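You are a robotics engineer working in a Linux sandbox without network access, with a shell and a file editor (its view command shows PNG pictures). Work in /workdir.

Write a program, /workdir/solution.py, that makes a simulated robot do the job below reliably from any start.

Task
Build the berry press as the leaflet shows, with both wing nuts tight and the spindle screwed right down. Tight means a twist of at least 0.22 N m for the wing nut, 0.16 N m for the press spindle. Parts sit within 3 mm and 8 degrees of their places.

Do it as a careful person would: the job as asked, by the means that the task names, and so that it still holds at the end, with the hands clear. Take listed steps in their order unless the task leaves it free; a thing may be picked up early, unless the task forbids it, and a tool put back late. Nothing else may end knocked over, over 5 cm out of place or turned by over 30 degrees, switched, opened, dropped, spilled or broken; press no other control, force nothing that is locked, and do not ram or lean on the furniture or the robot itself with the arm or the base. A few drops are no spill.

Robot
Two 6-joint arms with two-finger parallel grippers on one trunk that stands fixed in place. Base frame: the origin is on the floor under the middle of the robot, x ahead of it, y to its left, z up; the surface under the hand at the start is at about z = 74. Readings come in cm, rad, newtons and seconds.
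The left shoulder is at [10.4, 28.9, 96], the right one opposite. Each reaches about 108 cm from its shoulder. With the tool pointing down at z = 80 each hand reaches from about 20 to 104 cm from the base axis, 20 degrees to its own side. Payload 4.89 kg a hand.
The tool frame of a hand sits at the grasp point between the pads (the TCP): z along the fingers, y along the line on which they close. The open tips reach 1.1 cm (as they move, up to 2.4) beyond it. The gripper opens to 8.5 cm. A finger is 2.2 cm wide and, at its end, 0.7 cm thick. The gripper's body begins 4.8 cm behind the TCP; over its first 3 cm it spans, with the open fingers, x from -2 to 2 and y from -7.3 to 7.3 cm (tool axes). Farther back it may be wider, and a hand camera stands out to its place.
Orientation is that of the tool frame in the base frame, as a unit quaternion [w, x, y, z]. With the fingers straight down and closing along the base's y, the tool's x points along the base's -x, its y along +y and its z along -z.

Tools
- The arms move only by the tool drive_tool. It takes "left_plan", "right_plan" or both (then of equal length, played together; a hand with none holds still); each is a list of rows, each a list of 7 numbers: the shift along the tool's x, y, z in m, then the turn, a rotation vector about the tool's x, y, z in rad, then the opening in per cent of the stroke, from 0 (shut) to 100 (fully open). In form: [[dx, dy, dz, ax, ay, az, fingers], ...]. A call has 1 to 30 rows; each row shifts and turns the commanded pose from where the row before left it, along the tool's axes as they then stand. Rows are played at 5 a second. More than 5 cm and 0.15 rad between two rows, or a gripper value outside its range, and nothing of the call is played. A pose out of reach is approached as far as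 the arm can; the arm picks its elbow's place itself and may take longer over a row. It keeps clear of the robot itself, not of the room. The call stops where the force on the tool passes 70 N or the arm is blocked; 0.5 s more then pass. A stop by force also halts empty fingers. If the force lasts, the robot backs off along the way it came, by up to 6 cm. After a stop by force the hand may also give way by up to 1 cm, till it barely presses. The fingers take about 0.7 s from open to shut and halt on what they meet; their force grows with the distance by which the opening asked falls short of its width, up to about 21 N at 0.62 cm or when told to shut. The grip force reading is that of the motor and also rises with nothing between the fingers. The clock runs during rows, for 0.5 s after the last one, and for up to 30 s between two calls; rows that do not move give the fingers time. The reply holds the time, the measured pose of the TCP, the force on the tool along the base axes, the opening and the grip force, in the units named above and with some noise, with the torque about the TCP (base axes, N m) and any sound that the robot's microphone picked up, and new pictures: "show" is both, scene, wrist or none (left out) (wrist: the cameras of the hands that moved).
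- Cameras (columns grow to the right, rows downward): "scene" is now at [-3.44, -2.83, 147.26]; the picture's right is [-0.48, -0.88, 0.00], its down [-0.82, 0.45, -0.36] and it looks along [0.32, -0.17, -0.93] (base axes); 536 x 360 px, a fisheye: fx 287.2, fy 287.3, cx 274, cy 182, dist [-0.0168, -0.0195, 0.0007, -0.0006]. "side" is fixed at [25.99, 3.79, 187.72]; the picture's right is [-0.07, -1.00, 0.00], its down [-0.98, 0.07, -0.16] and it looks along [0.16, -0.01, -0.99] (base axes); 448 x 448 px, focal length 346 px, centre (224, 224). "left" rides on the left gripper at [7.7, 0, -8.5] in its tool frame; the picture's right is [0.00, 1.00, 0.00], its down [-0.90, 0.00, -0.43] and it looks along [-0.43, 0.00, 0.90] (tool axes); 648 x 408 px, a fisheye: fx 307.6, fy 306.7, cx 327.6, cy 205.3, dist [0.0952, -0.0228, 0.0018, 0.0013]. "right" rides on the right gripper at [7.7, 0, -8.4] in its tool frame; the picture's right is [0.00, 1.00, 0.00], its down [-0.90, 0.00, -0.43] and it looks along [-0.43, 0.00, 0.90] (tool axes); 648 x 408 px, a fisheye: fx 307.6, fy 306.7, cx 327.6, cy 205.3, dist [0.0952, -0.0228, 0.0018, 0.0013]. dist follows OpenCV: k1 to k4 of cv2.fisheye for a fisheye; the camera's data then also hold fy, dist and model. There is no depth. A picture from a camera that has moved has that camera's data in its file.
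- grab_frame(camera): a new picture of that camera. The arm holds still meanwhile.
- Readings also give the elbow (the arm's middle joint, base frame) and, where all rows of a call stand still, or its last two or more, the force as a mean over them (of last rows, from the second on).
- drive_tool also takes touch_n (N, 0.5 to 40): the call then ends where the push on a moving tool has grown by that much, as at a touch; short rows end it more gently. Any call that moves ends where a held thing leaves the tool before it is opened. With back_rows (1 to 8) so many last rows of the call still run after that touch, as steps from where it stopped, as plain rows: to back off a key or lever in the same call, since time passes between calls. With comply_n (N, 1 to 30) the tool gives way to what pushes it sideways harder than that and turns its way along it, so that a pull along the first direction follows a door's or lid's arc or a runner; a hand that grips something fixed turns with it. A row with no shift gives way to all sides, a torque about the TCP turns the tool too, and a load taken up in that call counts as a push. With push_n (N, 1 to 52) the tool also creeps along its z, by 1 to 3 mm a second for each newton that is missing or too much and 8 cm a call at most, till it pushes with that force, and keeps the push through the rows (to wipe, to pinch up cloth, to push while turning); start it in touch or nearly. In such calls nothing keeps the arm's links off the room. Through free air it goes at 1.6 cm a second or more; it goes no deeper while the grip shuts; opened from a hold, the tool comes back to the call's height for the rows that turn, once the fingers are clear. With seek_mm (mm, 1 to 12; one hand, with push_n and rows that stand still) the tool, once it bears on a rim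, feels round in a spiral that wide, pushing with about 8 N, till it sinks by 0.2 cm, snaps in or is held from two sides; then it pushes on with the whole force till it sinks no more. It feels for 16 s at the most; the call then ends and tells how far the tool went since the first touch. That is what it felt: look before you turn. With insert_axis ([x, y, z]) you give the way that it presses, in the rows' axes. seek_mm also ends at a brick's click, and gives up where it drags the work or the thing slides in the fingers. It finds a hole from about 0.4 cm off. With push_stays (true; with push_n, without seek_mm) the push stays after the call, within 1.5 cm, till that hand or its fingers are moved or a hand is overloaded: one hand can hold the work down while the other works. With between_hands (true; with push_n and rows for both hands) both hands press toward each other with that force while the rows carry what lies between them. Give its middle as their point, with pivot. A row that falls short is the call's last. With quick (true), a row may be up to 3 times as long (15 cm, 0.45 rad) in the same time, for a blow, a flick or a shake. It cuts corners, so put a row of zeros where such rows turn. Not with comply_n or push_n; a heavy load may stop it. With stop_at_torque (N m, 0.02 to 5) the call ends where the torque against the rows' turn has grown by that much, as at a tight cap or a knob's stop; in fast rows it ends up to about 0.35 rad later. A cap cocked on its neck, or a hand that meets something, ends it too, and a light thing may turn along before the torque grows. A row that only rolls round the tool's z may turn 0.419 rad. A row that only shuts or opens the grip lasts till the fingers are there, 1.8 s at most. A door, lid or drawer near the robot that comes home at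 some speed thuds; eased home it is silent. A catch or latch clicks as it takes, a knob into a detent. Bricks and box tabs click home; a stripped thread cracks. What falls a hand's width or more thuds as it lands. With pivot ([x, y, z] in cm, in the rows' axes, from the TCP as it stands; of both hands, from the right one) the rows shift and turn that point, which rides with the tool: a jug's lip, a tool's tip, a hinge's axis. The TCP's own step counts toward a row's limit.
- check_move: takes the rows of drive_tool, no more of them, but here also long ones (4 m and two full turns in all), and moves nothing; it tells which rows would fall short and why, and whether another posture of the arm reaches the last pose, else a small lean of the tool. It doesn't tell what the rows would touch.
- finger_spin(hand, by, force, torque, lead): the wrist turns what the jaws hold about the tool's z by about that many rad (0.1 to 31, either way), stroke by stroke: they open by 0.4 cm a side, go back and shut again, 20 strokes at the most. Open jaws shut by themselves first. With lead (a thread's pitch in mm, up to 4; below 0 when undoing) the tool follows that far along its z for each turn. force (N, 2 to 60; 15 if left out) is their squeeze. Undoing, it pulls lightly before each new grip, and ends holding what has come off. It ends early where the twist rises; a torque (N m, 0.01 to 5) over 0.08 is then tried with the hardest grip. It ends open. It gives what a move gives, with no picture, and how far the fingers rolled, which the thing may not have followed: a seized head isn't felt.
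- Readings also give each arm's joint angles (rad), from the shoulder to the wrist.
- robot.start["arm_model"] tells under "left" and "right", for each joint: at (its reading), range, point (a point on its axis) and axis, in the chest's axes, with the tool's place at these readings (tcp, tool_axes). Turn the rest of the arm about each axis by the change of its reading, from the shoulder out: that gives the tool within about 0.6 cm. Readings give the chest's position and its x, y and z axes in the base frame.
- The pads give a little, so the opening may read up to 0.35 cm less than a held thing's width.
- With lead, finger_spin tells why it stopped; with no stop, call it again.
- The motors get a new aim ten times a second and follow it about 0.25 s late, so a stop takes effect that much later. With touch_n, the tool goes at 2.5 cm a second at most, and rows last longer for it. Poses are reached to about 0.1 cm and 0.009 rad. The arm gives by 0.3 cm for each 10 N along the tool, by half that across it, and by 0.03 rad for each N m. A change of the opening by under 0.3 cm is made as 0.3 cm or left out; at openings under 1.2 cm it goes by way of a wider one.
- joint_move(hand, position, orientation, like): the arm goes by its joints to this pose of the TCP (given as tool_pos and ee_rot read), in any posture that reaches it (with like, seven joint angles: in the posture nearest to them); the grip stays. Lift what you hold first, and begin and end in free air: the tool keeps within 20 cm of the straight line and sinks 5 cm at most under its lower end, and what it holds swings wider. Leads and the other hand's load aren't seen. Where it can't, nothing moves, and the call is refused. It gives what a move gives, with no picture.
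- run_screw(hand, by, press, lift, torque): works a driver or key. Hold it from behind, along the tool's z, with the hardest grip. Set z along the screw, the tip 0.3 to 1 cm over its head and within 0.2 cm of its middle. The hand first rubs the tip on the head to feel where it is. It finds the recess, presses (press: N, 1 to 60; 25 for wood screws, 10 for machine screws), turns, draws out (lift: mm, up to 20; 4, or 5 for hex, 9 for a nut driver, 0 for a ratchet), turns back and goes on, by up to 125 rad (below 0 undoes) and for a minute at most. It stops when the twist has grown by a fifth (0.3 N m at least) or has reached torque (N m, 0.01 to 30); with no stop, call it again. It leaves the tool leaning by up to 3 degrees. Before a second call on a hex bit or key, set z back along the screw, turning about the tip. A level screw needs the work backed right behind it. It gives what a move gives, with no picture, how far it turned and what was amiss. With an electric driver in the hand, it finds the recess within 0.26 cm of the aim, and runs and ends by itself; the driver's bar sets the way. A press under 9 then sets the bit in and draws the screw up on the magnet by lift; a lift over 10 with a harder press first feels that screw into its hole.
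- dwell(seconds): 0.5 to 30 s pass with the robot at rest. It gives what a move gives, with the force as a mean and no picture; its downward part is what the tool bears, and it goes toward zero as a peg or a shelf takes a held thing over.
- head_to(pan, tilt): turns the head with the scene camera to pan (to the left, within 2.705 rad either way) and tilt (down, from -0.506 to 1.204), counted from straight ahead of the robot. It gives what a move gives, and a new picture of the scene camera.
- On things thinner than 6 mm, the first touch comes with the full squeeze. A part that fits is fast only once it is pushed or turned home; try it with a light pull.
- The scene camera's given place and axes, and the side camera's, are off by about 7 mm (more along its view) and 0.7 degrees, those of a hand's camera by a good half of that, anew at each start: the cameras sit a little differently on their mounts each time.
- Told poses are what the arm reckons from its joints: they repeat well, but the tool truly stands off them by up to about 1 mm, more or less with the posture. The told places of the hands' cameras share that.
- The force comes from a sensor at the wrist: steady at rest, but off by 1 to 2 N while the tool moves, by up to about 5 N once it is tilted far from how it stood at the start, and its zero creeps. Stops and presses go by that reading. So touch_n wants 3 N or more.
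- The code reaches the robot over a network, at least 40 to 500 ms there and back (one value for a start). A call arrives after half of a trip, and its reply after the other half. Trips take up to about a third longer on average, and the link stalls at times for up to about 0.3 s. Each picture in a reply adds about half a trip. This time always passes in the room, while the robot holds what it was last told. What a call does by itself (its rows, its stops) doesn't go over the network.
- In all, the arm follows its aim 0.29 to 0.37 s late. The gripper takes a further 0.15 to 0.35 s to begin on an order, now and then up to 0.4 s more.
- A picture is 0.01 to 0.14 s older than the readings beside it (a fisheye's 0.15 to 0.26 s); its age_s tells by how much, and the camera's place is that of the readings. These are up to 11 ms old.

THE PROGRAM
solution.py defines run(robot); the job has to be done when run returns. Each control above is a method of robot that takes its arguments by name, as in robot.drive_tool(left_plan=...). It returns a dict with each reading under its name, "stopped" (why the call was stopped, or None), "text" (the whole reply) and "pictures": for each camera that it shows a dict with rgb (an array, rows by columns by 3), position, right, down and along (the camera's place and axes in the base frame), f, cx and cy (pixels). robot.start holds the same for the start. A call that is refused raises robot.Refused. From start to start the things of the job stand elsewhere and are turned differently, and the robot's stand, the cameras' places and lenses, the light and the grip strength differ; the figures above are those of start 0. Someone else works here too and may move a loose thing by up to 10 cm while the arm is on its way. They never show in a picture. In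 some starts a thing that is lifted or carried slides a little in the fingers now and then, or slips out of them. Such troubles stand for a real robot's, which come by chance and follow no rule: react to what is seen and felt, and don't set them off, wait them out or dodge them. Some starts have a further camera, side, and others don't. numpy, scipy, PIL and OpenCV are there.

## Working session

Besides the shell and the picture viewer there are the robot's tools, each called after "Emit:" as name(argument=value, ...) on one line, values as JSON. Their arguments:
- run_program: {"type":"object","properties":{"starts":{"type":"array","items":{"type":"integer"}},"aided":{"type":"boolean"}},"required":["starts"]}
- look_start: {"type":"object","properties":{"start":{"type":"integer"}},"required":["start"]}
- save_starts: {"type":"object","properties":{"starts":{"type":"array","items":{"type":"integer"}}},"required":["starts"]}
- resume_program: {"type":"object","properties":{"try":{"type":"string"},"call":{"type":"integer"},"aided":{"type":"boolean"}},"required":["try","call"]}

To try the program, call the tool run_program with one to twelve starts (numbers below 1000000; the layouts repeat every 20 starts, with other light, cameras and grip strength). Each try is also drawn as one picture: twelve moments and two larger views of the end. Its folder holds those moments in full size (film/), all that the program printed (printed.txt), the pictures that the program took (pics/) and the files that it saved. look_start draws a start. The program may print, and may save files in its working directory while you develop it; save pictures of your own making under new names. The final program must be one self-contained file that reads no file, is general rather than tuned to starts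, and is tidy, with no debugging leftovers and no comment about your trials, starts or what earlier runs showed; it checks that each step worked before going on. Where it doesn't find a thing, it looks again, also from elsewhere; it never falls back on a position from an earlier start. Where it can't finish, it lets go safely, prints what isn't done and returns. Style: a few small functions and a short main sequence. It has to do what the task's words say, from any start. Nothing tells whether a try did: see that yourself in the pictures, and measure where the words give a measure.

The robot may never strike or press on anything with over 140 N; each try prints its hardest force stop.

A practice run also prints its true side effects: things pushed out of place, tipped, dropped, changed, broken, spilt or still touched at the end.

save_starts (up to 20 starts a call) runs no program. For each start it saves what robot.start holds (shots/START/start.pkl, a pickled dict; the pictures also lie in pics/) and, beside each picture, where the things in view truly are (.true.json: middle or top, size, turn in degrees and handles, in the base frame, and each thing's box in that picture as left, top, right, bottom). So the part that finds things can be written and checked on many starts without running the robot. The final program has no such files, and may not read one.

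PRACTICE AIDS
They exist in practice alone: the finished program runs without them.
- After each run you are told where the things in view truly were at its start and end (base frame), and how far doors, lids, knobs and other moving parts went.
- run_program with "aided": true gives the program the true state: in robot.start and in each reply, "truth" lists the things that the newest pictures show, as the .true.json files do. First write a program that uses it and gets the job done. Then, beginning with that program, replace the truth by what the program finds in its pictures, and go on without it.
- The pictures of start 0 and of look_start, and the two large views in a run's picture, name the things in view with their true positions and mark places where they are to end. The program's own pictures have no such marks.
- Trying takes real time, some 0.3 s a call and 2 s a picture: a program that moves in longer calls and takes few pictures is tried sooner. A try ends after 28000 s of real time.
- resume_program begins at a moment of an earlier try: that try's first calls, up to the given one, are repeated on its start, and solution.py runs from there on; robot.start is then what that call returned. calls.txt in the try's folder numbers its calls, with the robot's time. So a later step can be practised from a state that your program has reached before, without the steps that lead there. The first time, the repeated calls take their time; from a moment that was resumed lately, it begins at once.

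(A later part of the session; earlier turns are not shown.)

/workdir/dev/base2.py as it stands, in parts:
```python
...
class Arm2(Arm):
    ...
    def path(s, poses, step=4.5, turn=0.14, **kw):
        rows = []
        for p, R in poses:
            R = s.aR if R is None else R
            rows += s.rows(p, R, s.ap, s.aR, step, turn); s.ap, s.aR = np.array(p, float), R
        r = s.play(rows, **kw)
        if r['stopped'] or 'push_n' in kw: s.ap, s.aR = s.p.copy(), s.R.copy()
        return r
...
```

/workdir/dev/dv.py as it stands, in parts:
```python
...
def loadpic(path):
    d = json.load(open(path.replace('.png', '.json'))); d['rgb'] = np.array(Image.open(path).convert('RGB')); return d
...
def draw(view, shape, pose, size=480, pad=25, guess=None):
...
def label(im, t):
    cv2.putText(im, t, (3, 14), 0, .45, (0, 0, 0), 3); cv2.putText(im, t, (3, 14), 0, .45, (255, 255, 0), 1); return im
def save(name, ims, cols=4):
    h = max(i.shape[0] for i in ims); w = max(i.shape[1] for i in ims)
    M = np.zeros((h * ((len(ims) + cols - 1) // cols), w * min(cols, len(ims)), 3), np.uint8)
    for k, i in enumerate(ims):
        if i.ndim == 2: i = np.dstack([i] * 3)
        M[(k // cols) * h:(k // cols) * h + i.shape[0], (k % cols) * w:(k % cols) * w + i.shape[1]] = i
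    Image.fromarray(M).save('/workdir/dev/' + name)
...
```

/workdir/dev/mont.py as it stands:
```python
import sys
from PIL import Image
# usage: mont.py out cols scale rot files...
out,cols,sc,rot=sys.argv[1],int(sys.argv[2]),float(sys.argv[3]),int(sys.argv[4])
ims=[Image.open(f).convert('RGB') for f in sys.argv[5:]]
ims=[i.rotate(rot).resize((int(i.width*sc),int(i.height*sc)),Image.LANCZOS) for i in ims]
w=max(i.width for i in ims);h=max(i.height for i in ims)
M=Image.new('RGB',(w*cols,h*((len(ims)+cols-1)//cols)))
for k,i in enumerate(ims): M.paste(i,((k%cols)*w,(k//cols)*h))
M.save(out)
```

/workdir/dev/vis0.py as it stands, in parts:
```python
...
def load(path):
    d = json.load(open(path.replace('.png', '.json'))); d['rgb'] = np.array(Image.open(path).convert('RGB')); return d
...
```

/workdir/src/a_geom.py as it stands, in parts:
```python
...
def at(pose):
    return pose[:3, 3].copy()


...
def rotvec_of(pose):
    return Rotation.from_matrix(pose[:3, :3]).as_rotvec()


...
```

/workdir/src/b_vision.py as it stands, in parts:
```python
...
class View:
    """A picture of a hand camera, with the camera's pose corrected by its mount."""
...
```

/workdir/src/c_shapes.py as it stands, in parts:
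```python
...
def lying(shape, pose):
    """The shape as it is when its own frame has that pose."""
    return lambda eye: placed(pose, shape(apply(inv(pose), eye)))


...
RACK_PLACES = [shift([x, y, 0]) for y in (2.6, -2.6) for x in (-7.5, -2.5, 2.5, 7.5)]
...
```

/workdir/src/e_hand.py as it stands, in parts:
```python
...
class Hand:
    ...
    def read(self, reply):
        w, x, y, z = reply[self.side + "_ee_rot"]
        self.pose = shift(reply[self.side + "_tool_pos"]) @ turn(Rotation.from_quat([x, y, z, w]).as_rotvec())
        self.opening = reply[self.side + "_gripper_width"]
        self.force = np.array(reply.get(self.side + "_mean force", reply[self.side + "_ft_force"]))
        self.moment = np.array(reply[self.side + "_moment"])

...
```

```bash
cd /workdir && for s in 1 2 3 4 6 7 8; do echo == $s; grep -E "fit|FAILED" runs/016_start$s/log.txt | tail -14; done; echo; grep -v "sightings" runs/016_start13/log.txt | cut -c1-190
```

```text
== 1
 114.7   fit pick <lambda> v26 [-0.2   0.19 -0.01  0.    0.    1.56] 0.19 [53.78 12.43 74.22] 
 114.7 pick FAILED the stave is no longer where it was #66
== 2
 116.7   fit pick <lambda> v26 [-0.36 -0.12 -0.01  0.    0.   -4.6 ] 0.13 [40.03 19.21 74.02] 
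 116.7 pick FAILED the stave is no longer where it was #66
== 3
 117.0   fit pick <lambda> v26 [-0.29  0.19 -0.01  0.    0.    3.71] 0.16 [53.93 15.88 74.11] 
 117.0 pick FAILED the stave is no longer where it was #66
== 4
 139.0   fit pick <lambda> v26 [-0.24  0.22 -0.03  0.    0.    1.27] 0.13 [61.63 15.08 74.11] 
 139.0 pick FAILED the stave is no longer where it was #66
== 6
 119.5   fit pick <lambda> v26 [-0.34 -0.07 -0.01  0.    0.   -4.66] 0.11 [65.11 14.03 74.01] 
 119.5 pick FAILED the stave is no longer where it was #66
== 7
 164.4   fit insert stave_edges v33 [ 0.04  0.   -0.01  0.    0.12 -0.01] 0.90 [55.52 -3.13 91.02] T stave [55.5, -3.1, 88.3] -14.0 1
 169.6   fit insert stave_edges v34 [-0.02  0.    0.    0.01 -0.01  0.01] 0.90 [55.77 -3.04 91.1 ] T stave [55.7, -3.0, 88.3] -14.0 1
 177.4   fit check_seat stave_edges v35 [ 0.11 -0.04  0.02  0.15  1.75  1.18] 0.69 [55.69 -3.19 82.09] T stave [55.6, -3.2, 79.4] -14.0 0
 182.0   fit pick <lambda> v36 [-0.27 -0.02 -0.02  0.    0.   -2.99] 0.54 [53.17 20.64 74.07] 
 192.3   fit insert stave_edges v37 [ 0.42  0.03 -0.05 -0.07  1.26 -0.01] 0.96 [ 53.34 -13.28  91.12] T stave [53.2, -13.3, 88.4] -14.0 0
 199.8   fit check_seat stave_edges v38 [ 0.15 -0.05 -0.01  0.27  1.26  0.16] 0.63 [ 53.15 -13.3   82.06] T stave [53.0, -13.3, 79.4] -14.0 0
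 205.1   fit pick <lambda> v39 [ 0.16 -0.1   0.01  0.    0.   -3.12] 0.45 [52.85 25.19 74.1 ] 
 216.2   fit insert stave_edges v40 [-0.15  0.07 -0.04  0.54 -0.67 -0.08] 0.92 [51.43 -3.73 91.07] T stave [51.5, -3.7, 88.3] 31.0 1
 223.9   fit check_seat stave_edges v41 [-0.15 -0.04  0.12 -0.21 -0.58 -0.03] 0.83 [51.53 -3.8  82.19] T stave [51.6, -3.8, 79.4] 31.0 0
 229.6   fit pick <lambda> v42 [ 0.16  0.13  0.    0.    0.   -3.15] 0.41 [52.8  30.2  74.09] 
 239.7   fit insert stave_edges v43 [-0.28  0.05 -0.03 -0.13 -0.88 -0.02] 0.98 [49.38 -6.64 91.03] T stave [49.4, -6.8, 88.2] -104.0 0
 247.2   fit check_seat stave_edges v44 [ 0.12  0.09 -0.19 -0.15  2.56 -0.01] 0.52 [49.31 -7.02 81.88] T stave [49.3, -6.9, 79.4] -104.0 0
 251.1   fit pick <lambda> v45 [-0.05 -0.08  0.    0.    0.   -0.4 ] 0.15 [58.58 15.7  74.09] 
 251.1 pick FAILED the stave is no longer where it was #150
== 8
 129.1   fit pick <lambda> v26 [ 0.05 -0.06  0.    0.    0.    3.82] 0.20 [47.72 16.69 74.09] 
 129.1 pick FAILED the stave is no longer where it was #66

  50.8 solve_mount #31 [-0.19  0.17 -0.28 -0.15 -0.43  0.27] [ 56.79  -6.36  77.2    0.     0.   174.84]
  82.2 solve_mount #49 [ 0.07 -0.15 -0.05 -0.47 -0.31 -0.01] [ 56.77  -6.4   77.32   0.     0.   174.8 ]
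 116.6   fit pick <lambda> v26 [-0.09 -0.06 -0.02  0.    0.   -0.1 ] 0.65 [53.15 14.27 74.  ] 
 122.2 pick #69 ('stave', 'left', 0.8, 0.0)
 128.2   fit insert stave_edges v27 [ 0.22  0.04 -0.06 -0.19  1.26 -0.02] 0.87 [51.45 -6.12 90.96] T stave [51.5, -6.0, 88.3] 85.0 0
 132.8 went_in #74 stave True [ 0.04 -0.    0.18  0.03  0.23 -0.27] F [ 0.6 -1.4 -0.8]
 135.5   fit check_seat stave_edges v28 [-0.02 -0.01  0.04  0.37 -1.29  0.07] 0.75 [51.57 -5.9  82.06] T stave [51.6, -5.9, 79.4] 85.0 0
 141.9   fit pick <lambda> v29 [-0.26 -0.11 -0.01  0.    0.   -0.1 ] 0.54 [55.23 18.63 74.01] 
 147.7 pick #83 ('stave', 'left', 0.8, 0.0)
 153.7   fit insert stave_edges v30 [ 0.06  0.06  0.04 -0.03 -0.46 -0.08] 0.94 [62.07 -6.89 91.09] T stave [62.1, -7.0, 88.3] 85.0 0
 157.2 went_in #88 stave False [ 0.04 -0.01  2.15  0.08 -0.28  0.16] F [-0.9 -0.8  1.1]
 158.9   fit insert stave_edges v31 [ 0.22 -0.   -0.11 -0.04  1.64 -0.03] 0.90 [61.92 -7.11 90.95] T stave [62.0, -7.0, 88.3] 85.0 1
 163.4 went_in #92 stave True [-0.06  0.03  0.07 -0.06  0.35  0.01] F [-0.8 -1.2  0.6]
 166.1   fit check_seat stave_edges v32 [-0.04 -0.01 -0.05  0.41 -1.59  0.18] 0.75 [61.95 -6.83 81.98] T stave [62.0, -6.8, 79.4] 85.0 0
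 173.1   fit pick <lambda> v33 [-0.11 -0.06 -0.02  0.    0.   -0.05] 0.52 [57.36 23.32 74.  ] 
 178.7 pick #101 ('stave', 'left', 0.8, 0.0)
 183.6   fit insert stave_edges v34 [-0.09 -0.04  0.04  0.13 -0.94  0.01] 0.90 [52.56 -9.66 91.06] T stave [52.7, -9.8, 88.3] 130.0 0
 188.6 went_in #106 stave True [-0.05 -0.01  0.14 -0.15 -0.06  0.03] F [ 0.9  0.4 -0.8]
 191.3   fit check_seat stave_edges v35 [ 0.07 -0.03 -0.09 -0.14  2.4   0.49] 0.54 [52.79 -9.8  81.93] T stave [52.8, -9.7, 79.4] 130.0 0
 196.5   fit pick <lambda> v36 [-0.02 -0.05 -0.02  0.    0.   -0.1 ] 0.60 [59.51 27.94 74.  ] 
 202.3 pick #115 ('stave', 'left', 0.8, 0.0)
 206.2   fit insert stave_edges v37 [-0.03 -0.01 -0.07 -0.05 -0.58 -0.02] 0.81 [ 56.11 -11.65  90.81] T stave [56.2, -11.6, 88.2] 175.0 0
 209.3 went_in #120 stave False [-0.1   0.01  1.97  0.25 -0.06 -0.19] F [0.4 0.  0.9]
 211.1   fit insert stave_edges v38 [-0.08  0.01  0.05 -0.15 -0.04 -0.01] 0.90 [ 56.26 -11.49  91.08] T stave [56.3, -11.5, 88.4] 175.0 1
 215.7 went_in #124 stave True [ 0.02 -0.    0.07 -0.02  0.01  0.04] F [-0.4 -0.2  0.2]
 218.4   fit check_seat stave_edges v39 [ 0.15 -0.02  0.01 -0.7  -0.48  0.05] 0.48 [ 56.44 -11.61  82.03] T stave [56.4, -11.6, 79.4] 175.0 0
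 222.6   fit pick <lambda> v40 [-0.07 -0.09 -0.02  0.    0.   -0.21] 0.89 [57.9  12.08 74.  ] 
 228.2 pick #133 ('stave', 'left', 0.8, 0.0)
 231.6   fit insert stave_edges v41 [-0.01  0.   -0.02  0.07 -0.68 -0.04] 0.94 [ 60.07 -10.44  91.03] T stave [60.2, -10.4, 88.3] -140.0 0
 236.4 went_in #138 stave True [ 0.   -0.    0.08  0.3  -0.04 -0.  ] F [-0.5 -0.2  0.8]
 238.9   fit check_seat stave_edges v42 [-0.07 -0.04  0.11  0.33 -0.28  0.93] 0.60 [ 60.07 -10.47  82.13] T stave [60.2, -10.4, 79.4] -140.0 0
 242.7   fit pick <lambda> v43 [-0.   -0.09 -0.04  0.    0.   -0.15] 0.96 [60.03 16.67 73.98] 
 248.4 pick #147 ('stave', 'left', 0.8, 0.0)
 253.2   fit insert stave_edges v44 [-0.11  0.09 -0.03 -0.22 -0.65 -0.1 ] 0.92 [60.78 -2.91 90.96] T stave [60.8, -3.0, 88.3] 130.0 0
 256.5 went_in #152 stave False [ 0.    0.    1.91 -0.02 -0.11 -0.2 ] F [-0.2  0.4 -1.2]
 258.3   fit insert stave_edges v45 [ 0.03 -0.01  0.03 -0.02 -0.02  0.02] 0.94 [60.77 -3.09 91.03] T stave [60.8, -3.1, 88.3] 130.0 1
 262.8 went_in #156 stave True [-0.    0.03  0.08 -0.03 -0.13  0.44] F [-0.6  0.1  0. ]
 265.5   fit check_seat stave_edges v46 [ 0.08 -0.01 -0.1   0.76  2.17 -0.04] 0.79 [60.81 -3.13 81.93] T stave [60.8, -3.0, 79.4] 130.0 0
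 270.7   fit pick <lambda> v47 [ 0.04 -0.05 -0.12  0.    0.   -0.11] 0.97 [62.13 21.26 73.9 ] 
 276.6 pick #165 ('stave', 'left', 0.8, 0.0)
 280.4   fit insert stave_edges v48 [-0.13 -0.13  0.65  0.02  1.54  0.14] 0.81 [57.01 -1.25 91.7 ] T stave [57.1, -1.2, 88.4] 174.0 0
 283.4 went_in #170 stave False [-0.07 -0.02  2.58  0.07 -0.02 -0.09] F [0.  0.2 0.9]
 285.1   fit insert stave_edges v49 [ 0.02  0.01 -0.54  0.18 -2.27 -0.02] 0.92 [57.28 -1.22 90.41] T stave [57.5, -1.2, 87.7] 175.0 2
 289.5 went_in #174 stave True [ 0.    0.03  0.08 -0.2   0.09 -0.11] F [-0.6 -0.8  0. ]
 292.2   fit check_seat stave_edges v50 [ 0.02 -0.01 -0.16  0.82  2.87 -0.75] 0.79 [57.26 -1.21 81.87] T stave [57.2, -1.2, 79.4] 175.0 0
 296.4   fit pick <lambda> v51 [-0.01 -0.1  -0.09  0.    0.   -0.25] 0.97 [64.27 25.72 73.93] 
 302.0 pick #183 ('stave', 'left', 0.8, 0.0)
 305.4   fit insert stave_edges v52 [-0.11  0.02  0.12 -0.05 -1.11 -0.02] 0.88 [53.26 -2.52 91.14] T stave [53.4, -2.4, 88.4] -140.0 0
 309.8 went_in #188 stave True [ 0.01  0.05  0.13 -0.03  0.22 -0.07] F [-0.1 -1.   0.6]
 312.3   fit check_seat stave_edges v53 [ 0.06  0.02 -0.13 -0.22  1.55 -1.28] 0.56 [53.46 -2.34 81.89] T stave [53.4, -2.4, 79.4] -140.0 0
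 321.9   fit pick plate_edges v55 [-0.04 -0.21  0.    0.    0.    0.  ] 0.06 [36.93  9.59 74.03] 
 321.9 pick FAILED the plate is no longer where it was #198
 352.4   fit pick plate_edges v61 [-0.02  0.02 -0.06  0.    0.    0.  ] 0.85 [45.28 11.15 73.97] 
 358.2 pick #218 ('plate', 'left', 2.18, 0.0)
 361.6   fit insert plate_edges v62 [-0.13  0.03  0.04  0.23  1.68  0.  ] 0.74 [56.65 -6.33 85.35] T plate [56.8, -6.4, 88.1] 98.0 0
 368.4 went_in #223 plate True [-0.07  0.04  0.09  0.21  0.24  0.06] F [-0.4  0.2 -1.8]
 371.2   fit check_seat plate_edges v63 [0.04 0.   0.   0.07 0.29 0.  ] 0.72 [56.8  -6.41 77.33] T plate [56.8, -6.4, 80.2] 98.0 0
 382.5   fit pick hoop_edges v65 [ 0.06  0.01 -0.09  0.    0.    0.  ] 1.00 [ 50.2  -30.28  73.78] 
 388.3 pick #237 ('hoop', 'right', 1.57, 0.0)
 392.0   fit insert hoop_edges v66 [-0.12 -0.03  0.47 -3.96  0.26 -0.01] 1.00 [56.63 -6.38 86.24] T hoop [56.7, -6.3, 87.3] 177.0 4
 395.2 went_in #242 hoop False [-0.06 -0.    0.72  0.06 -0.12 -0.01] F [-0.3 -0.1 -2.8]
 396.5   fit insert hoop_edges v67 [-0.01  0.01  0.06 -0.05 -0.07  0.  ] 1.00 [56.86 -6.32 85.79] T hoop [56.9, -6.3, 86.8] 177.0 0
 399.6 went_in #246 hoop False [ 0.08  0.03  0.9  -0.01  0.27  0.01] F [-0.4 -0.4 -3.1]
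 401.0   fit insert hoop_edges v68 [ 0.01  0.01 -0.01 -0.01  0.06 -0.  ] 1.00 [56.73 -6.39 85.76] T hoop [56.8, -6.4, 86.8] 177.0 0
 404.2 went_in #250 hoop False [-0.07  0.09  0.82 -0.11 -0.25 -0.13] F [-0.5 -0.5 -2.9]
 405.6   fit insert hoop_edges v69 [-0.02 -0.02 -0.01  0.03  0.07 -0.  ] 1.00 [56.88 -6.25 85.71] T hoop [57.0, -6.2, 86.7] 177.0 0
 408.8 went_in #254 hoop False [-0.02 -0.14  0.66  0.25  0.06 -0.  ] F [-0.2 -0.1 -2.5]
 410.2   fit insert hoop_edges v70 [ 0.    0.01  0.02  0.04  0.04 -0.  ] 1.00 [56.8  -6.47 85.89] T hoop [56.8, -6.5, 86.9] 176.0 0
 413.3 went_in #258 hoop False [ 0.13  0.06  0.98 -0.15 -0.26 -0.13] F [-0.7 -0.1 -2.7]
 414.6   fit insert hoop_edges v71 [-0.01  0.01  0.    0.06  0.16 -0.  ] 1.00 [56.93 -6.38 85.73] T hoop [57.0, -6.4, 86.8] 177.0 0
 418.0 went_in #262 hoop False [-0.15  0.05  0.66  0.02  0.02 -0.13] F [-0.2 -0.3 -3.2]
 419.3   fit insert hoop_edges v72 [-0.04  0.03 -0.   -0.06 -0.08  0.  ] 1.00 [56.63 -6.37 85.76] T hoop [56.7, -6.4, 86.8] 176.0 0
 421.9 went_in #266 hoop False [0.22 0.17 1.6  0.07 0.04 0.34] F [-0.2 -0.4 -2. ]
 423.2   fit insert hoop_edges v73 [ 0.05 -0.04 -0.01  0.06  0.01 -0.  ] 0.99 [57.  -6.3 85.7] T hoop [57.1, -6.3, 86.7] 176.0 0
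 426.9 went_in #270 hoop True [-0.18 -0.15  0.09  0.03 -0.06 -0.13] F [-0.7 -0.4 -2.2]
 429.6   fit check_seat hoop_edges v74 [-0.15 -0.13  0.1   0.13  0.09  0.  ] 0.97 [56.63 -6.47 81.8 ] T hoop [56.7, -6.5, 82.8] 176.0 0
 440.3   fit pick beam_edges v76 [ 0.01 -0.03 -0.04  0.    0.   -0.02] 0.93 [36.41 -9.98 73.85] 
 446.1 pick #283 ('beam', 'right', 3.01, 0.0)
 450.3   fit insert beam_edges v77 [ 0.02 -0.1   0.06  0.14 -0.64  0.24] 0.74 [56.79 -6.39 90.65] T beam [56.8, -6.4, 91.8] -5.0 0
 455.1 went_in #288 beam True [-0.07  0.    0.11  0.1  -0.66 -0.06] F [-0.2 -0.4  0. ]
 457.8   fit check_seat beam_edges v78 [-0.09  0.04  0.26 -0.07 -1.48 -0.28] 0.70 [56.7  -6.31 86.26] T beam [56.8, -6.3, 87.3] -5.0 0
 467.7   fit pick nut_edges v80 [-0.03 -0.03 -0.03  0.    0.   -0.49] 0.90 [ 37.79 -35.77  73.93] 
 474.0 pick #301 ('wing nut', 'right', 4.35, 0.0)
 480.4   fit insert nut_edges v81 [ 0.02  0.03  0.11  0.6   0.4  -0.31] 0.80 [46.54 -5.37 90.66] T nut [46.5, -5.3, 91.7] -150.0 0
 488.8    force [ 0.28  1.21 -8.74]
 489.8 thread_caught #309 True [ -0.04  -0.03   0.17  -1.12   2.67 176.02]
 620.7    #364 ['stopped in row 21 (right hand): the torque grew by the amount asked; the commanded pose is now the measured on']
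 644.2    #384 ['stopped in row 2 (right hand): the held thing left the tool; the commanded pose is now the measured one']
 652.5    #390 ['stopped in row 2 (right hand): the held thing left the tool; the commanded pose is now the measured one']
 654.0    #391 ['stopped in row 1 (right hand): the held thing left the tool; the commanded pose is now the measured one']
 655.4    #392 ['stopped in row 2 (right hand): the held thing left the tool; the commanded pose is now the measured one']
 656.6    #393 ['stopped in row 1 (right hand): the held thing left the tool; the commanded pose is now the measured one']
 660.6 tighten #396 True [-0.01, -0.01, 0.01, 0.12, 0.05, 0.22, -0.02, 0.02, 0.18, -0.01, 0.2, 0.5, 0.11, 0.13, 0.5, 0.66]
 663.5 screw_down #398 
 663.5   fit check_seat nut_edges v82 [ 0.05 -0.1  -0.   -1.23  0.7  -0.57] 0.86 [46.41 -5.53 87.75] T nut [46.4, -5.5, 89.1] 147.0 0
 674.6   fit pick nut_edges v84 [ 0.15 -0.07 -0.02  0.    0.   -0.02] 0.78 [ 41.15 -46.24  73.96] 
 680.9 pick #409 ('wing nut', 'right', 4.35, 0.0)
 685.3   fit insert nut_edges v85 [-0.03  0.01  0.07  1.22  0.22  0.2 ] 0.78 [67.12 -7.2  90.47] T nut [67.1, -7.1, 91.5] -160.0 1
 693.9    force [ 2.09  3.71 -3.96]
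 694.9 thread_caught #417 True [  0.03   0.05   0.14  -0.11   3.66 177.1 ]
 822.3    #472 ['stopped in row 18 (right hand): the torque grew by the amount asked; the commanded pose is now the measured on']
 832.8    #482 ['stopped in row 2 (right hand): the held thing left the tool; the commanded pose is now the measured one']
 834.8    #484 ['stopped in row 2 (right hand): the held thing left the tool; the commanded pose is now the measured one']
 836.1    #485 ['stopped in row 1 (right hand): the held thing left the tool; the commanded pose is now the measured one']
 845.2    #492 ['stopped in row 2 (right hand): the held thing left the tool; the commanded pose is now the measured one']
 854.5    #498 ['stopped in row 2 (right hand): the held thing left the tool; the commanded pose is now the measured one']
 854.5 tighten #498 True [-0.01, -0.02, -0.01, 0.07, 0.07, -0.01, -0.01, 0.09, 0.22, -0.02, 0.21, 0.52, 0.52]
 857.6 screw_down #500 
 857.6   fit check_seat nut_edges v86 [-0.01 -0.01  0.11 -1.28 -0.44 -2.07] 0.86 [67.14 -7.3  87.86] T nut [67.2, -7.3, 89.1] 177.0 0
 868.7   fit pick <lambda> v88 [ 0.27  0.09  0.01  0.    0.   -3.23] 0.41 [ 53.35 -50.91  73.92] 
 874.4 pick #511 ('spindle', 'right', 1.79, 11.0)
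 883.3 set_aside #516 
 914.7   fit pick <lambda> v94 [ 0.03  0.02 -0.03  0.    0.    0.39] 0.57 [ 43.17 -51.98  73.84] 
 921.1 pick #536 ('spindle', 'right', 4.77, 0.0)
 927.5   fit insert spindle_edges v95 [-0.16  0.03 -0.03 -0.25  1.31 -0.  ] 0.63 [56.62 -6.36 96.87] T spindle [56.6, -6.4, 94.0] -147.0 2
 932.5 went_in #541 spindle True [0.03 0.01 0.06 0.05 0.06 0.05] F [-1.3 -0.4 -1. ]
 935.3   fit check_seat spindle_edges v96 [0.03 0.12 0.12 0.37 0.72 0.  ] 0.49 [56.77 -6.23 91.77] T spindle [56.8, -6.3, 88.9] -147.0 0
1037.8    #585 ['stopped in row 14 (right hand): the torque grew by the amount asked; the commanded pose is now the measured on']
1052.6 tighten #599 True [0.14, 0.17, 0.19, 0.21, 0.22, 0.23, 0.27]
1055.4 screw_down #601 
1055.4   fit check_seat spindle_edges v97 [ 0.   -0.03  0.01  1.31  0.42 -0.  ] 0.50 [56.79 -6.33 90.06] T beam [56.8, -6.3, 87.3] -5.0 0
```

```bash
cd /workdir && cat > dev/fv.py <<'EOF'
# usage: fv.py out.png who shape rundirs...   (draws logged fits)
exec(open('/workdir/dev/dv.py').read())
def logged(d, who=None, shape=None):
    fs = [f for f in sorted(glob.glob(d + '/pics/*.png')) if '/000_' not in f]
    for w, sh, n, side, tool, opening, vpose, guess, pose, share, pan in pickle.load(open(d + '/fits.pkl', 'rb')):
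        if who in (None, w) and shape in (None, sh):
            v = View(loadpic(fs[n]), tool, opening, np.eye(4)); v.pose = vpose; v.n = n; v.path = fs[n]; v.pan = pan
            yield w, sh, v, guess, pose, share
EOF
cat > dev/t8.py <<'EOF'
exec(open('/workdir/dev/fv.py').read())
ims=[]
for s in (0,1,2,5):
    w,sh,v,guess,pose,share = next(logged(f'runs/016_start{s}','pick'))
    ims.append(label(draw(v, lying(rack_edges, inv(RACK_PLACES[0])), guess, size=600), f'{s} {share:.2f}'))
save('o.png', ims, 2)
EOF
python3 dev/t8.py; ls runs/016_start0/pics | tail -3
```

```text
080_left.png
084_left.json
084_left.png
```

View /workdir/dev/o.png

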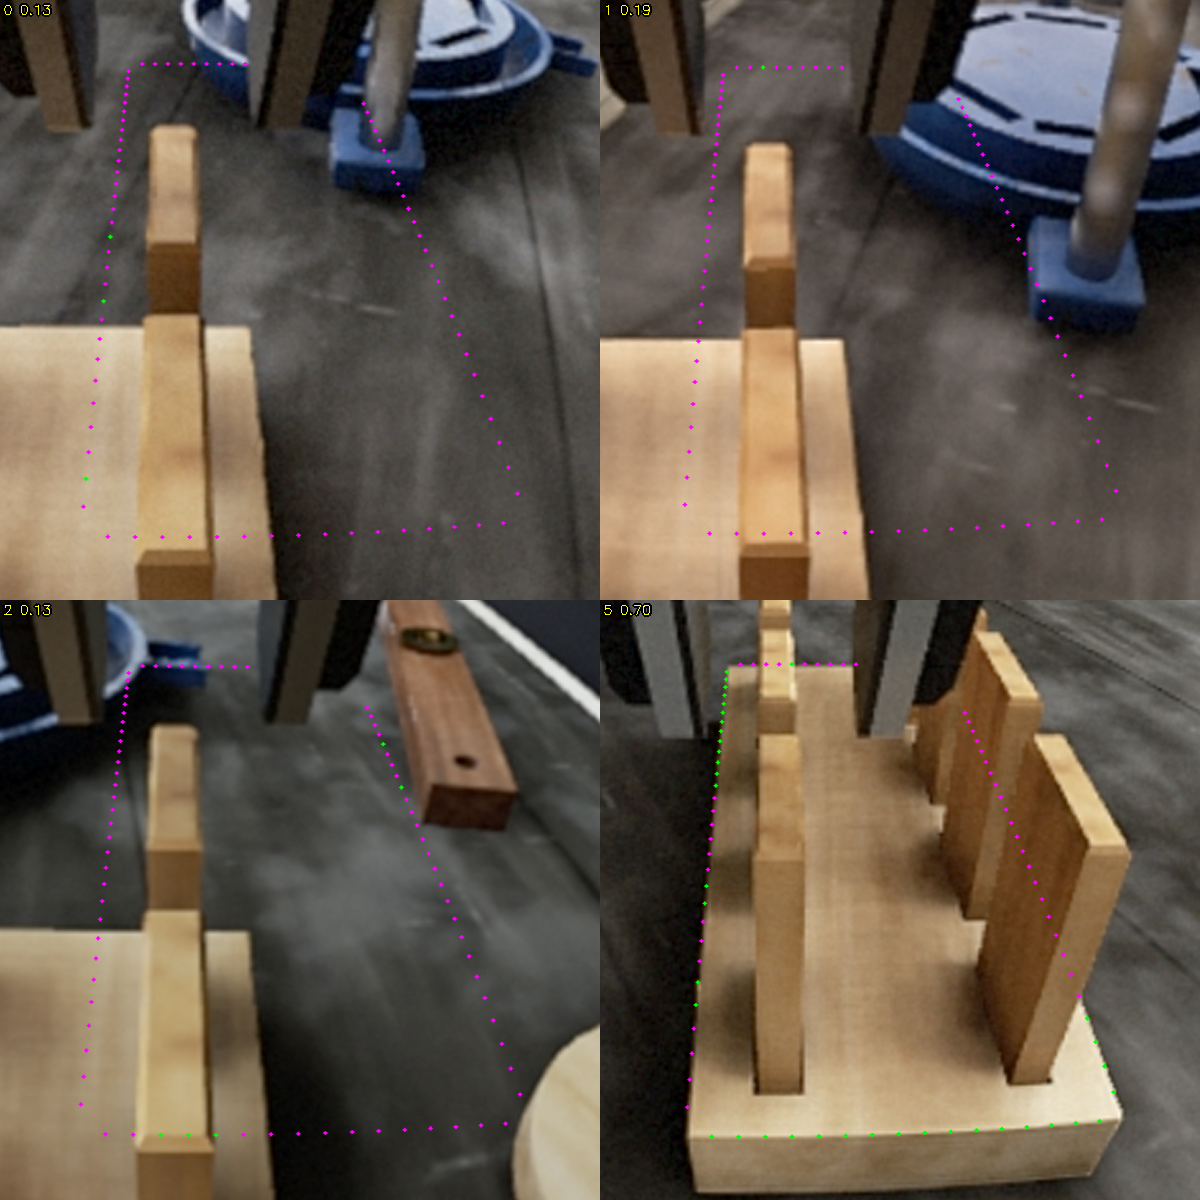

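```bash
cd /workdir && python3 dev/mont.py dev/o2.png 2 1 180 runs/016_start{0,1,2,3}/pics/084_left.png; ls runs/016_start13 runs/016_start13/pics | head -40; tail -8 runs/016_start13/calls.txt | cut -c1-400; cat runs/016_start13/printed.txt | tail -20
```

```text
runs/016_start13:
calls.txt
film
film.png
fits.pkl
log.txt
pics
printed.txt
solution.py

runs/016_start13/pics:
000_left.json
000_left.png
000_right.json
000_right.png
000_scene.json
000_scene.png
000_side.json
000_side.png
004_left.json
004_left.png
006_left.json
006_left.png
010_right.json
010_right.png
012_right.json
012_right.png
017_right.json
017_right.png
021_right.json
021_right.png
023_right.json
023_right.png
026_right.json
026_right.png
028_right.json
028_right.png
031_right.json
031_right.png
033_right.json
596 1049.4 s drive_tool
597 1050.5 s drive_tool
598 1051.5 s drive_tool
599 1052.6 s drive_tool
600 1054.0 s drive_tool
601 1055.4 s drive_tool
602 1055.4 s grab_frame
603 1058.9 s drive_tool
The press is built.
Traceback (most recent call last):
  File "solution.py", line 974, in run
    _run0(_Robot(robot)); _log('end')
    ~~~~~^^^^^^^^^^^^^^^
  File "solution.py", line 910, in run
    hand.go_home()
    ~~~~~~~~~~~~^^
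  File "solution.py", line 532, in go_home
    self.travel(self.home)
    ~~~~~~~~~~~^^^^^^^^^^^
  File "solution.py", line 510, in travel
    raise Failed(f"the {self.side} hand was stopped on its way")
<run_path>.Failed: the right hand was stopped on its wayTraceback (most recent call last):
  File "/workdir/dev/mont.py", line 5, in <module>
    ims=[Image.open(f).convert('RGB') for f in sys.argv[5:]]
         ~~~~~~~~~~^^^
    fp = builtins.open(filename, "rb")
FileNotFoundError: [Errno 2] No such file or directory: 'runs/016_start1/pics/084_left.png'
```

```bash
cd /workdir && grep -v "sightings" runs/016_start5/log.txt | grep -E "insert|went_in|#|FAILED" | grep -v "pick #" | cut -c1-170; grep -E "went_in" runs/016_start7/log.txt | cut -c1-100; tail -7 runs/016_start5/calls.txt; grep -n -i "hoop" dev/x*.py dev/e*.py | head -20; ls runs; grep -l "grab_frame" dev/*.py
```

```text
  56.6 solve_mount #31 [ 0.24 -0.48 -0.08 -0.4   0.19  0.22] [53.1  -8.8  77.38  0.    0.   77.08]
  90.9 solve_mount #49 [0.1  0.35 0.37 0.2  0.12 0.11] [53.11 -8.76 77.43  0.    0.   77.05]
 138.3   fit insert stave_edges v27 [ 0.13 -0.02  0.05  0.21  1.48  0.04] 0.96 [54.41 -3.77 91.28] T stave [54.3, -3.7, 88.5] 167.0 0
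 143.4 went_in #74 stave True [-0.02 -0.01  0.12  0.25  0.09 -0.01] F [ 0.2 -1.2  0.6]
 162.0   fit insert stave_edges v30 [ 0.3  -0.06  0.01 -0.25  1.44  0.06] 0.84 [ 52.13 -14.    91.14] T stave [52.0, -13.9, 88.3] 167.0 0
 167.0 went_in #88 stave True [ 0.   -0.02  0.11  0.08  0.08 -0.19] F [-0.2  0.  -0.1]
 185.4   fit insert stave_edges v33 [ 0.03  0.07  0.04 -0.22 -0.55 -0.1 ] 0.85 [50.32 -4.32 91.05] T stave [50.3, -4.3, 88.2] -148.0 0
 190.4 went_in #102 stave True [ 0.02 -0.03  0.11  0.11 -0.17  0.1 ] F [ 0.2 -0.1  0.7]
 210.8   fit insert stave_edges v36 [ 0.   -0.03 -0.03 -0.08 -0.49  0.01] 0.92 [47.96 -7.59 91.08] T stave [47.9, -7.6, 88.3] 77.0 0
 215.8 went_in #116 stave True [-0.03 -0.04  0.   -0.01 -0.22 -0.06] F [1.1 0.  0.5]
 237.3   fit insert stave_edges v39 [ 0.05 -0.03  0.02  0.19 -0.47  0.01] 1.00 [ 48.74 -11.55  91.08] T stave [48.7, -11.5, 88.4] 122.0 0
 242.4 went_in #130 stave True [ 0.04  0.01  0.05 -0.07  0.09 -0.07] F [-0.1  0.1  0.6]
 261.2   fit insert stave_edges v42 [ 0.    0.06  0.06  0.06 -0.37 -0.1 ] 0.98 [ 55.76 -13.18  91.24] T stave [55.7, -13.1, 88.5] -148.0 0
 266.5 went_in #144 stave True [ 0.01  0.06  0.07 -0.09 -0.18 -0.14] F [-0.8 -0.8  1.5]
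 287.1   fit insert stave_edges v45 [ 0.14 -0.03 -0.45  0.17 -0.13  0.02] 0.98 [ 58.09 -10.04  90.74] T stave [58.1, -10.0, 88.0] 77.0 0
 292.2 went_in #158 stave True [ 0.05 -0.02  0.06  0.08 -0.21  0.09] F [ 0.3 -1.1 -0.5]
 314.2   fit insert stave_edges v48 [ 0.05 -0.02 -0.05  0.18 -0.42 -0.03] 0.98 [57.54 -6.1  91.04] T stave [57.5, -6.0, 88.3] 122.0 0
 319.3 went_in #172 stave True [ 0.03  0.08  0.01  0.15 -0.11  0.14] F [-0.1 -0.2  0.6]
 332.0 pick FAILED the plate is no longer where it was #182
 376.7   fit insert plate_edges v58 [-0.04 -0.    0.05 -0.2   0.54  0.  ] 0.70 [53.15 -8.72 85.54] T plate [53.1, -8.6, 88.2] 85.0 0
 384.1 went_in #207 plate True [ 0.06  0.05  0.08 -0.17 -0.16  0.03] F [-0.7 -1.  -1.9]
 406.2    #221 ['stopped in row 4 (right hand): the held thing left the tool; the commanded pose is now the measured one']
 410.9 insert FAILED the hoop slipped out #223
 135.5 went_in #74 stave False [-0.08 -0.01  1.85 -0.08 -0.19 -0.16] F [-1.3  1.1  1.9]
 141.0 went_in #78 stave False [-0.02 -0.    1.89 -0.04  0.14  0.2 ] F [-0.1  0.   0.7]
 146.5 went_in #82 stave False [ 0.06  0.13  1.86 -0.25 -0.06 -0.31] F [-0.1  0.3  2.1]
 151.8 went_in #86 stave False [ 0.01 -0.1   1.91  0.32  0.24  0.15] F [-0.2  1.2  1.3]
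 157.1 went_in #90 stave False [ 0.09 -0.01  2.07 -0.3  -0.2   0.04] F [-0.9  0.9  2. ]
 162.6 went_in #94 stave False [-0.13 -0.02  1.82  0.04  0.09  0.03] F [-0.6  0.9  1.2]
 167.8 went_in #98 stave False [0.13 0.21 2.11 0.06 0.07 0.01] F [-0.8  0.2  2.1]
 174.6 went_in #102 stave True [-0.09 -0.11  0.12  0.21 -0.26  0.06] F [0.  1.1 2.8]
 197.2 went_in #116 stave True [ 0.01 -0.04  0.09 -0.15 -0.09  0.04] F [-0.3  0.3  2. ]
 221.2 went_in #130 stave True [ 0.03  0.02  0.13 -0.19 -0.13  0.05] F [-0.6  0.4  1.6]
 244.4 went_in #144 stave True [-0.02  0.05  0.12 -0.08  0.09 -0.02] F [-0.7  0.   0.8]
218 399.7 s grab_frame
219 402.6 s drive_tool
220 404.2 s drive_tool
221 406.2 s drive_tool
222 406.4 s check_move
223 410.9 s drive_tool
224 414.6 s drive_tool
dev/x1.py:23:    put(R, hoop_edges, held, easy(R, R.pan @ shift(4.6 * Z), grasp), 1.5, 4, [.2, .05, .3, .03, .05, 0]); truth(R, 'steel hoop'); R.jaws(2.8); R.move(shift(10 * Z) @ R.aim, step=2); truth(R, 'steel hoop', 'oak stave')
dev/e4.py:29:    R.jaws(3.5); R.go(g + 15 * Z, O); R.go(g + 4 * Z); R.go(g, step=1); R.shot(); R.jaws(0); print('hoop rim', R.width, R.f); truth(robot, 'right', 'steel hoop')
dev/e4.py:30:    R.go(g + 3 * Z, step=1); truth(robot, 'right', 'steel hoop'); print(R.width, R.f, R.m)
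dev/e4.py:31:    R.go(g + 25 * Z); truth(robot, 'left', 'steel hoop');  R.go(g + 34 * Z); truth(robot, 'left', 'steel hoop')
dev/e4.py:32:    R.go(g + 3 * Z); R.go(g, step=.3, touch_n=5); R.jaws(3.5); R.go(g + 6 * Z); truth(robot, 'right', 'steel hoop')
dev/e4.py:33:    R.jaws(5.5); R.go(hp + 6 * Z); R.go(hp + 1.1 * Z, step=1); R.jaws(8.5); print('inside', R.width, R.r['right_grip_force'], R.f, R.r['stopped']); truth(robot, 'right', 'steel hoop')
dev/e4.py:34:    R.go(hp + 5 * Z, step=1); print('inside', R.width, R.r['right_grip_force'], R.f, R.r['stopped']); truth(robot, 'right', 'steel hoop')
002_start0
003_start0
004_start0
005_start0
006_start0
007_start0
008_start0
009_start0
010_start0
011_start0
012_start0
013_start20
013_start21
013_start22
013_start23
013_start24
013_start25
013_start26
013_start27
013_start28
013_start29
014_start22
015_start30
015_start31
015_start32
015_start33
015_start34
015_start35
015_start36
015_start37
015_start38
015_start39
015_start41
015_start49
016_start0
016_start1
016_start13
016_start2
016_start3
016_start4
016_start5
016_start6
016_start7
016_start8
dev/base.py
dev/base2.py
dev/e2.py
dev/e3.py
dev/x0.py
dev/x1.py
dev/x2.py
dev/x3.py
dev/x4.py
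dev/x5.py
dev/x6.py
```

```bash
cd /workdir && cat > dev/t8.py <<'EOF'
exec(open('/workdir/dev/fv.py').read())
ims=[]
for s in (13,5):
    ref=None
    for w,sh,v,guess,pose,share in logged(f'runs/016_start{s}'):
        if v.side!='left': continue
        rel = inv(v.tool) @ v.told
        if ref is None: ref = rel
        if w=='insert': print(s, v.n, w, sh, at(rel).round(2), np.degrees(rotvec_of(inv(ref)@rel)).round(2), json.load(open(v.path.replace('.png','.json'))).get('age_s'))
        if s==13 and v.n in (30,37,44,48,49,52): ims.append(label(draw(v, stave_edges, pose, size=400), f'{v.n} {share:.2f}'))
save('o.png', ims, 3)
EOF
python3 dev/t8.py
```

```text
Traceback (most recent call last):
  File "/workdir/dev/t8.py", line 6, in <module>
    if v.side!='left': continue
       ^^^^^^
AttributeError: 'View' object has no attribute 'side'
```

```bash
cd /workdir && sed -i 's/v.n = n;/v.n = n; v.side = side;/' dev/fv.py && python3 dev/t8.py; grep "fit insert" runs/016_start7/log.txt | head -8 | cut -c1-170; grep solve_mount runs/016_start7/log.txt; cat runs/016_start7/pics/$(ls runs/016_start7/pics | grep json | tail -1)
```

```text
13 27 insert stave_edges [ 7.67  0.03 -8.43] [-0.03  0.11 -0.09] 0.19
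13 30 insert stave_edges [ 7.69  0.02 -8.43] [-0.01 -0.02 -0.19] 0.185
13 31 insert stave_edges [ 7.66  0.02 -8.47] [ 0.04 -0.04 -0.08] 0.167
13 34 insert stave_edges [ 7.7   0.02 -8.49] [ 0.08  0.05 -0.03] 0.194
13 37 insert stave_edges [ 7.64  0.03 -8.43] [-0.06  0.05 -0.02] 0.174
13 38 insert stave_edges [ 7.68  0.05 -8.44] [ 0.03  0.01 -0.08] 0.174
13 41 insert stave_edges [ 7.67  0.02 -8.48] [-0.06  0.22 -0.04] 0.175
13 44 insert stave_edges [ 7.67  0.07 -8.45] [ 0.08  0.02 -0.02] 0.176
13 45 insert stave_edges [ 7.64  0.02 -8.46] [ 0.05  0.13 -0.11] 0.165
13 48 insert stave_edges [ 7.67  0.01 -8.46] [ 0.06  0.05 -0.15] 0.181
13 49 insert stave_edges [ 7.66  0.01 -8.47] [-0.04  0.15 -0.02] 0.175
13 52 insert stave_edges [ 7.65  0.02 -8.47] [-0.01  0.12 -0.04] 0.189
13 62 insert plate_edges [ 7.7   0.04 -8.43] [0.05 0.18 0.02] 0.18
5 27 insert stave_edges [ 7.69  0.01 -8.43] [-0.29  0.03  0.  ] 0.182
5 30 insert stave_edges [ 7.65  0.04 -8.45] [-0.2  -0.08 -0.01] 0.16
5 33 insert stave_edges [ 7.68  0.02 -8.47] [-0.21 -0.03  0.  ] 0.179
5 36 insert stave_edges [ 7.69  0.04 -8.39] [-0.25  0.1   0.06] 0.188
5 39 insert stave_edges [ 7.7  -0.01 -8.5 ] [-0.3   0.1   0.14] 0.19
5 42 insert stave_edges [ 7.64  0.07 -8.47] [-0.12 -0.05  0.04] 0.178
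5 45 insert stave_edges [ 7.65 -0.02 -8.46] [-0.31  0.19  0.15] 0.173
5 48 insert stave_edges [ 7.65  0.08 -8.41] [-0.28  0.05  0.01] 0.16
5 58 insert plate_edges [ 7.67 -0.04 -8.47] [-0.22  0.08  0.05] 0.164
 131.9   fit insert stave_edges v27 [ 0.35 -0.    0.    0.12  1.23 -0.  ] 0.90 [55.81 -3.18 91.08] T stave [55.8, -3.2, 88.3] -14.0 0
 137.3   fit insert stave_edges v28 [ 0.03  0.01  0.01  0.07 -0.04  0.01] 0.90 [55.64 -3.17 91.15] T stave [55.7, -3.2, 88.4] -14.0 1
 142.8   fit insert stave_edges v29 [-0.01  0.    0.01 -0.14  0.06 -0.01] 0.90 [55.59 -3.13 91.15] T stave [55.6, -3.1, 88.4] -14.0 1
 148.3   fit insert stave_edges v30 [ 0.12 -0.02  0.25  0.11  1.09  0.02] 0.92 [55.75 -3.12 91.31] T stave [55.7, -3.1, 88.6] -14.0 0
 153.6   fit insert stave_edges v31 [ 0.03  0.04 -0.01 -0.    0.23 -0.04] 0.94 [55.55 -3.18 91.11] T stave [55.5, -3.2, 88.4] -14.0 1
 158.9   fit insert stave_edges v32 [-0.04 -0.01 -0.    0.02 -0.12 -0.  ] 0.90 [55.72 -3.2  91.06] T stave [55.7, -3.2, 88.3] -14.0 1
 164.4   fit insert stave_edges v33 [ 0.04  0.   -0.01  0.    0.12 -0.01] 0.90 [55.52 -3.13 91.02] T stave [55.5, -3.1, 88.3] -14.0 1
 169.6   fit insert stave_edges v34 [-0.02  0.    0.    0.01 -0.01  0.01] 0.90 [55.77 -3.04 91.1 ] T stave [55.7, -3.0, 88.3] -14.0 1
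  53.2 solve_mount #31 [ 0.19  0.82  0.08 -0.11 -0.08 -0.16] [54.32 -8.15 77.29  0.    0.   75.77]
  85.7 solve_mount #49 [-0.29 -0.09 -0.01 -0.51  0.23 -0.09] [54.3  -8.17 77.37  0.    0.   75.69]
{"position": [58.19, 23.31, 94.9], "right": [0.9985, 0.0539, 0.0002], "down": [0.0488, -0.9027, 0.4276], "along": [0.0232, -0.427, -0.9039], "f": 307.6, "cx": 327.6, "cy": 205.3, "fy": 306.7, "dist": [0.0952, -0.0228, 0.0018, 0.0013], "model": "fisheye", "age_s": 0.17}
```

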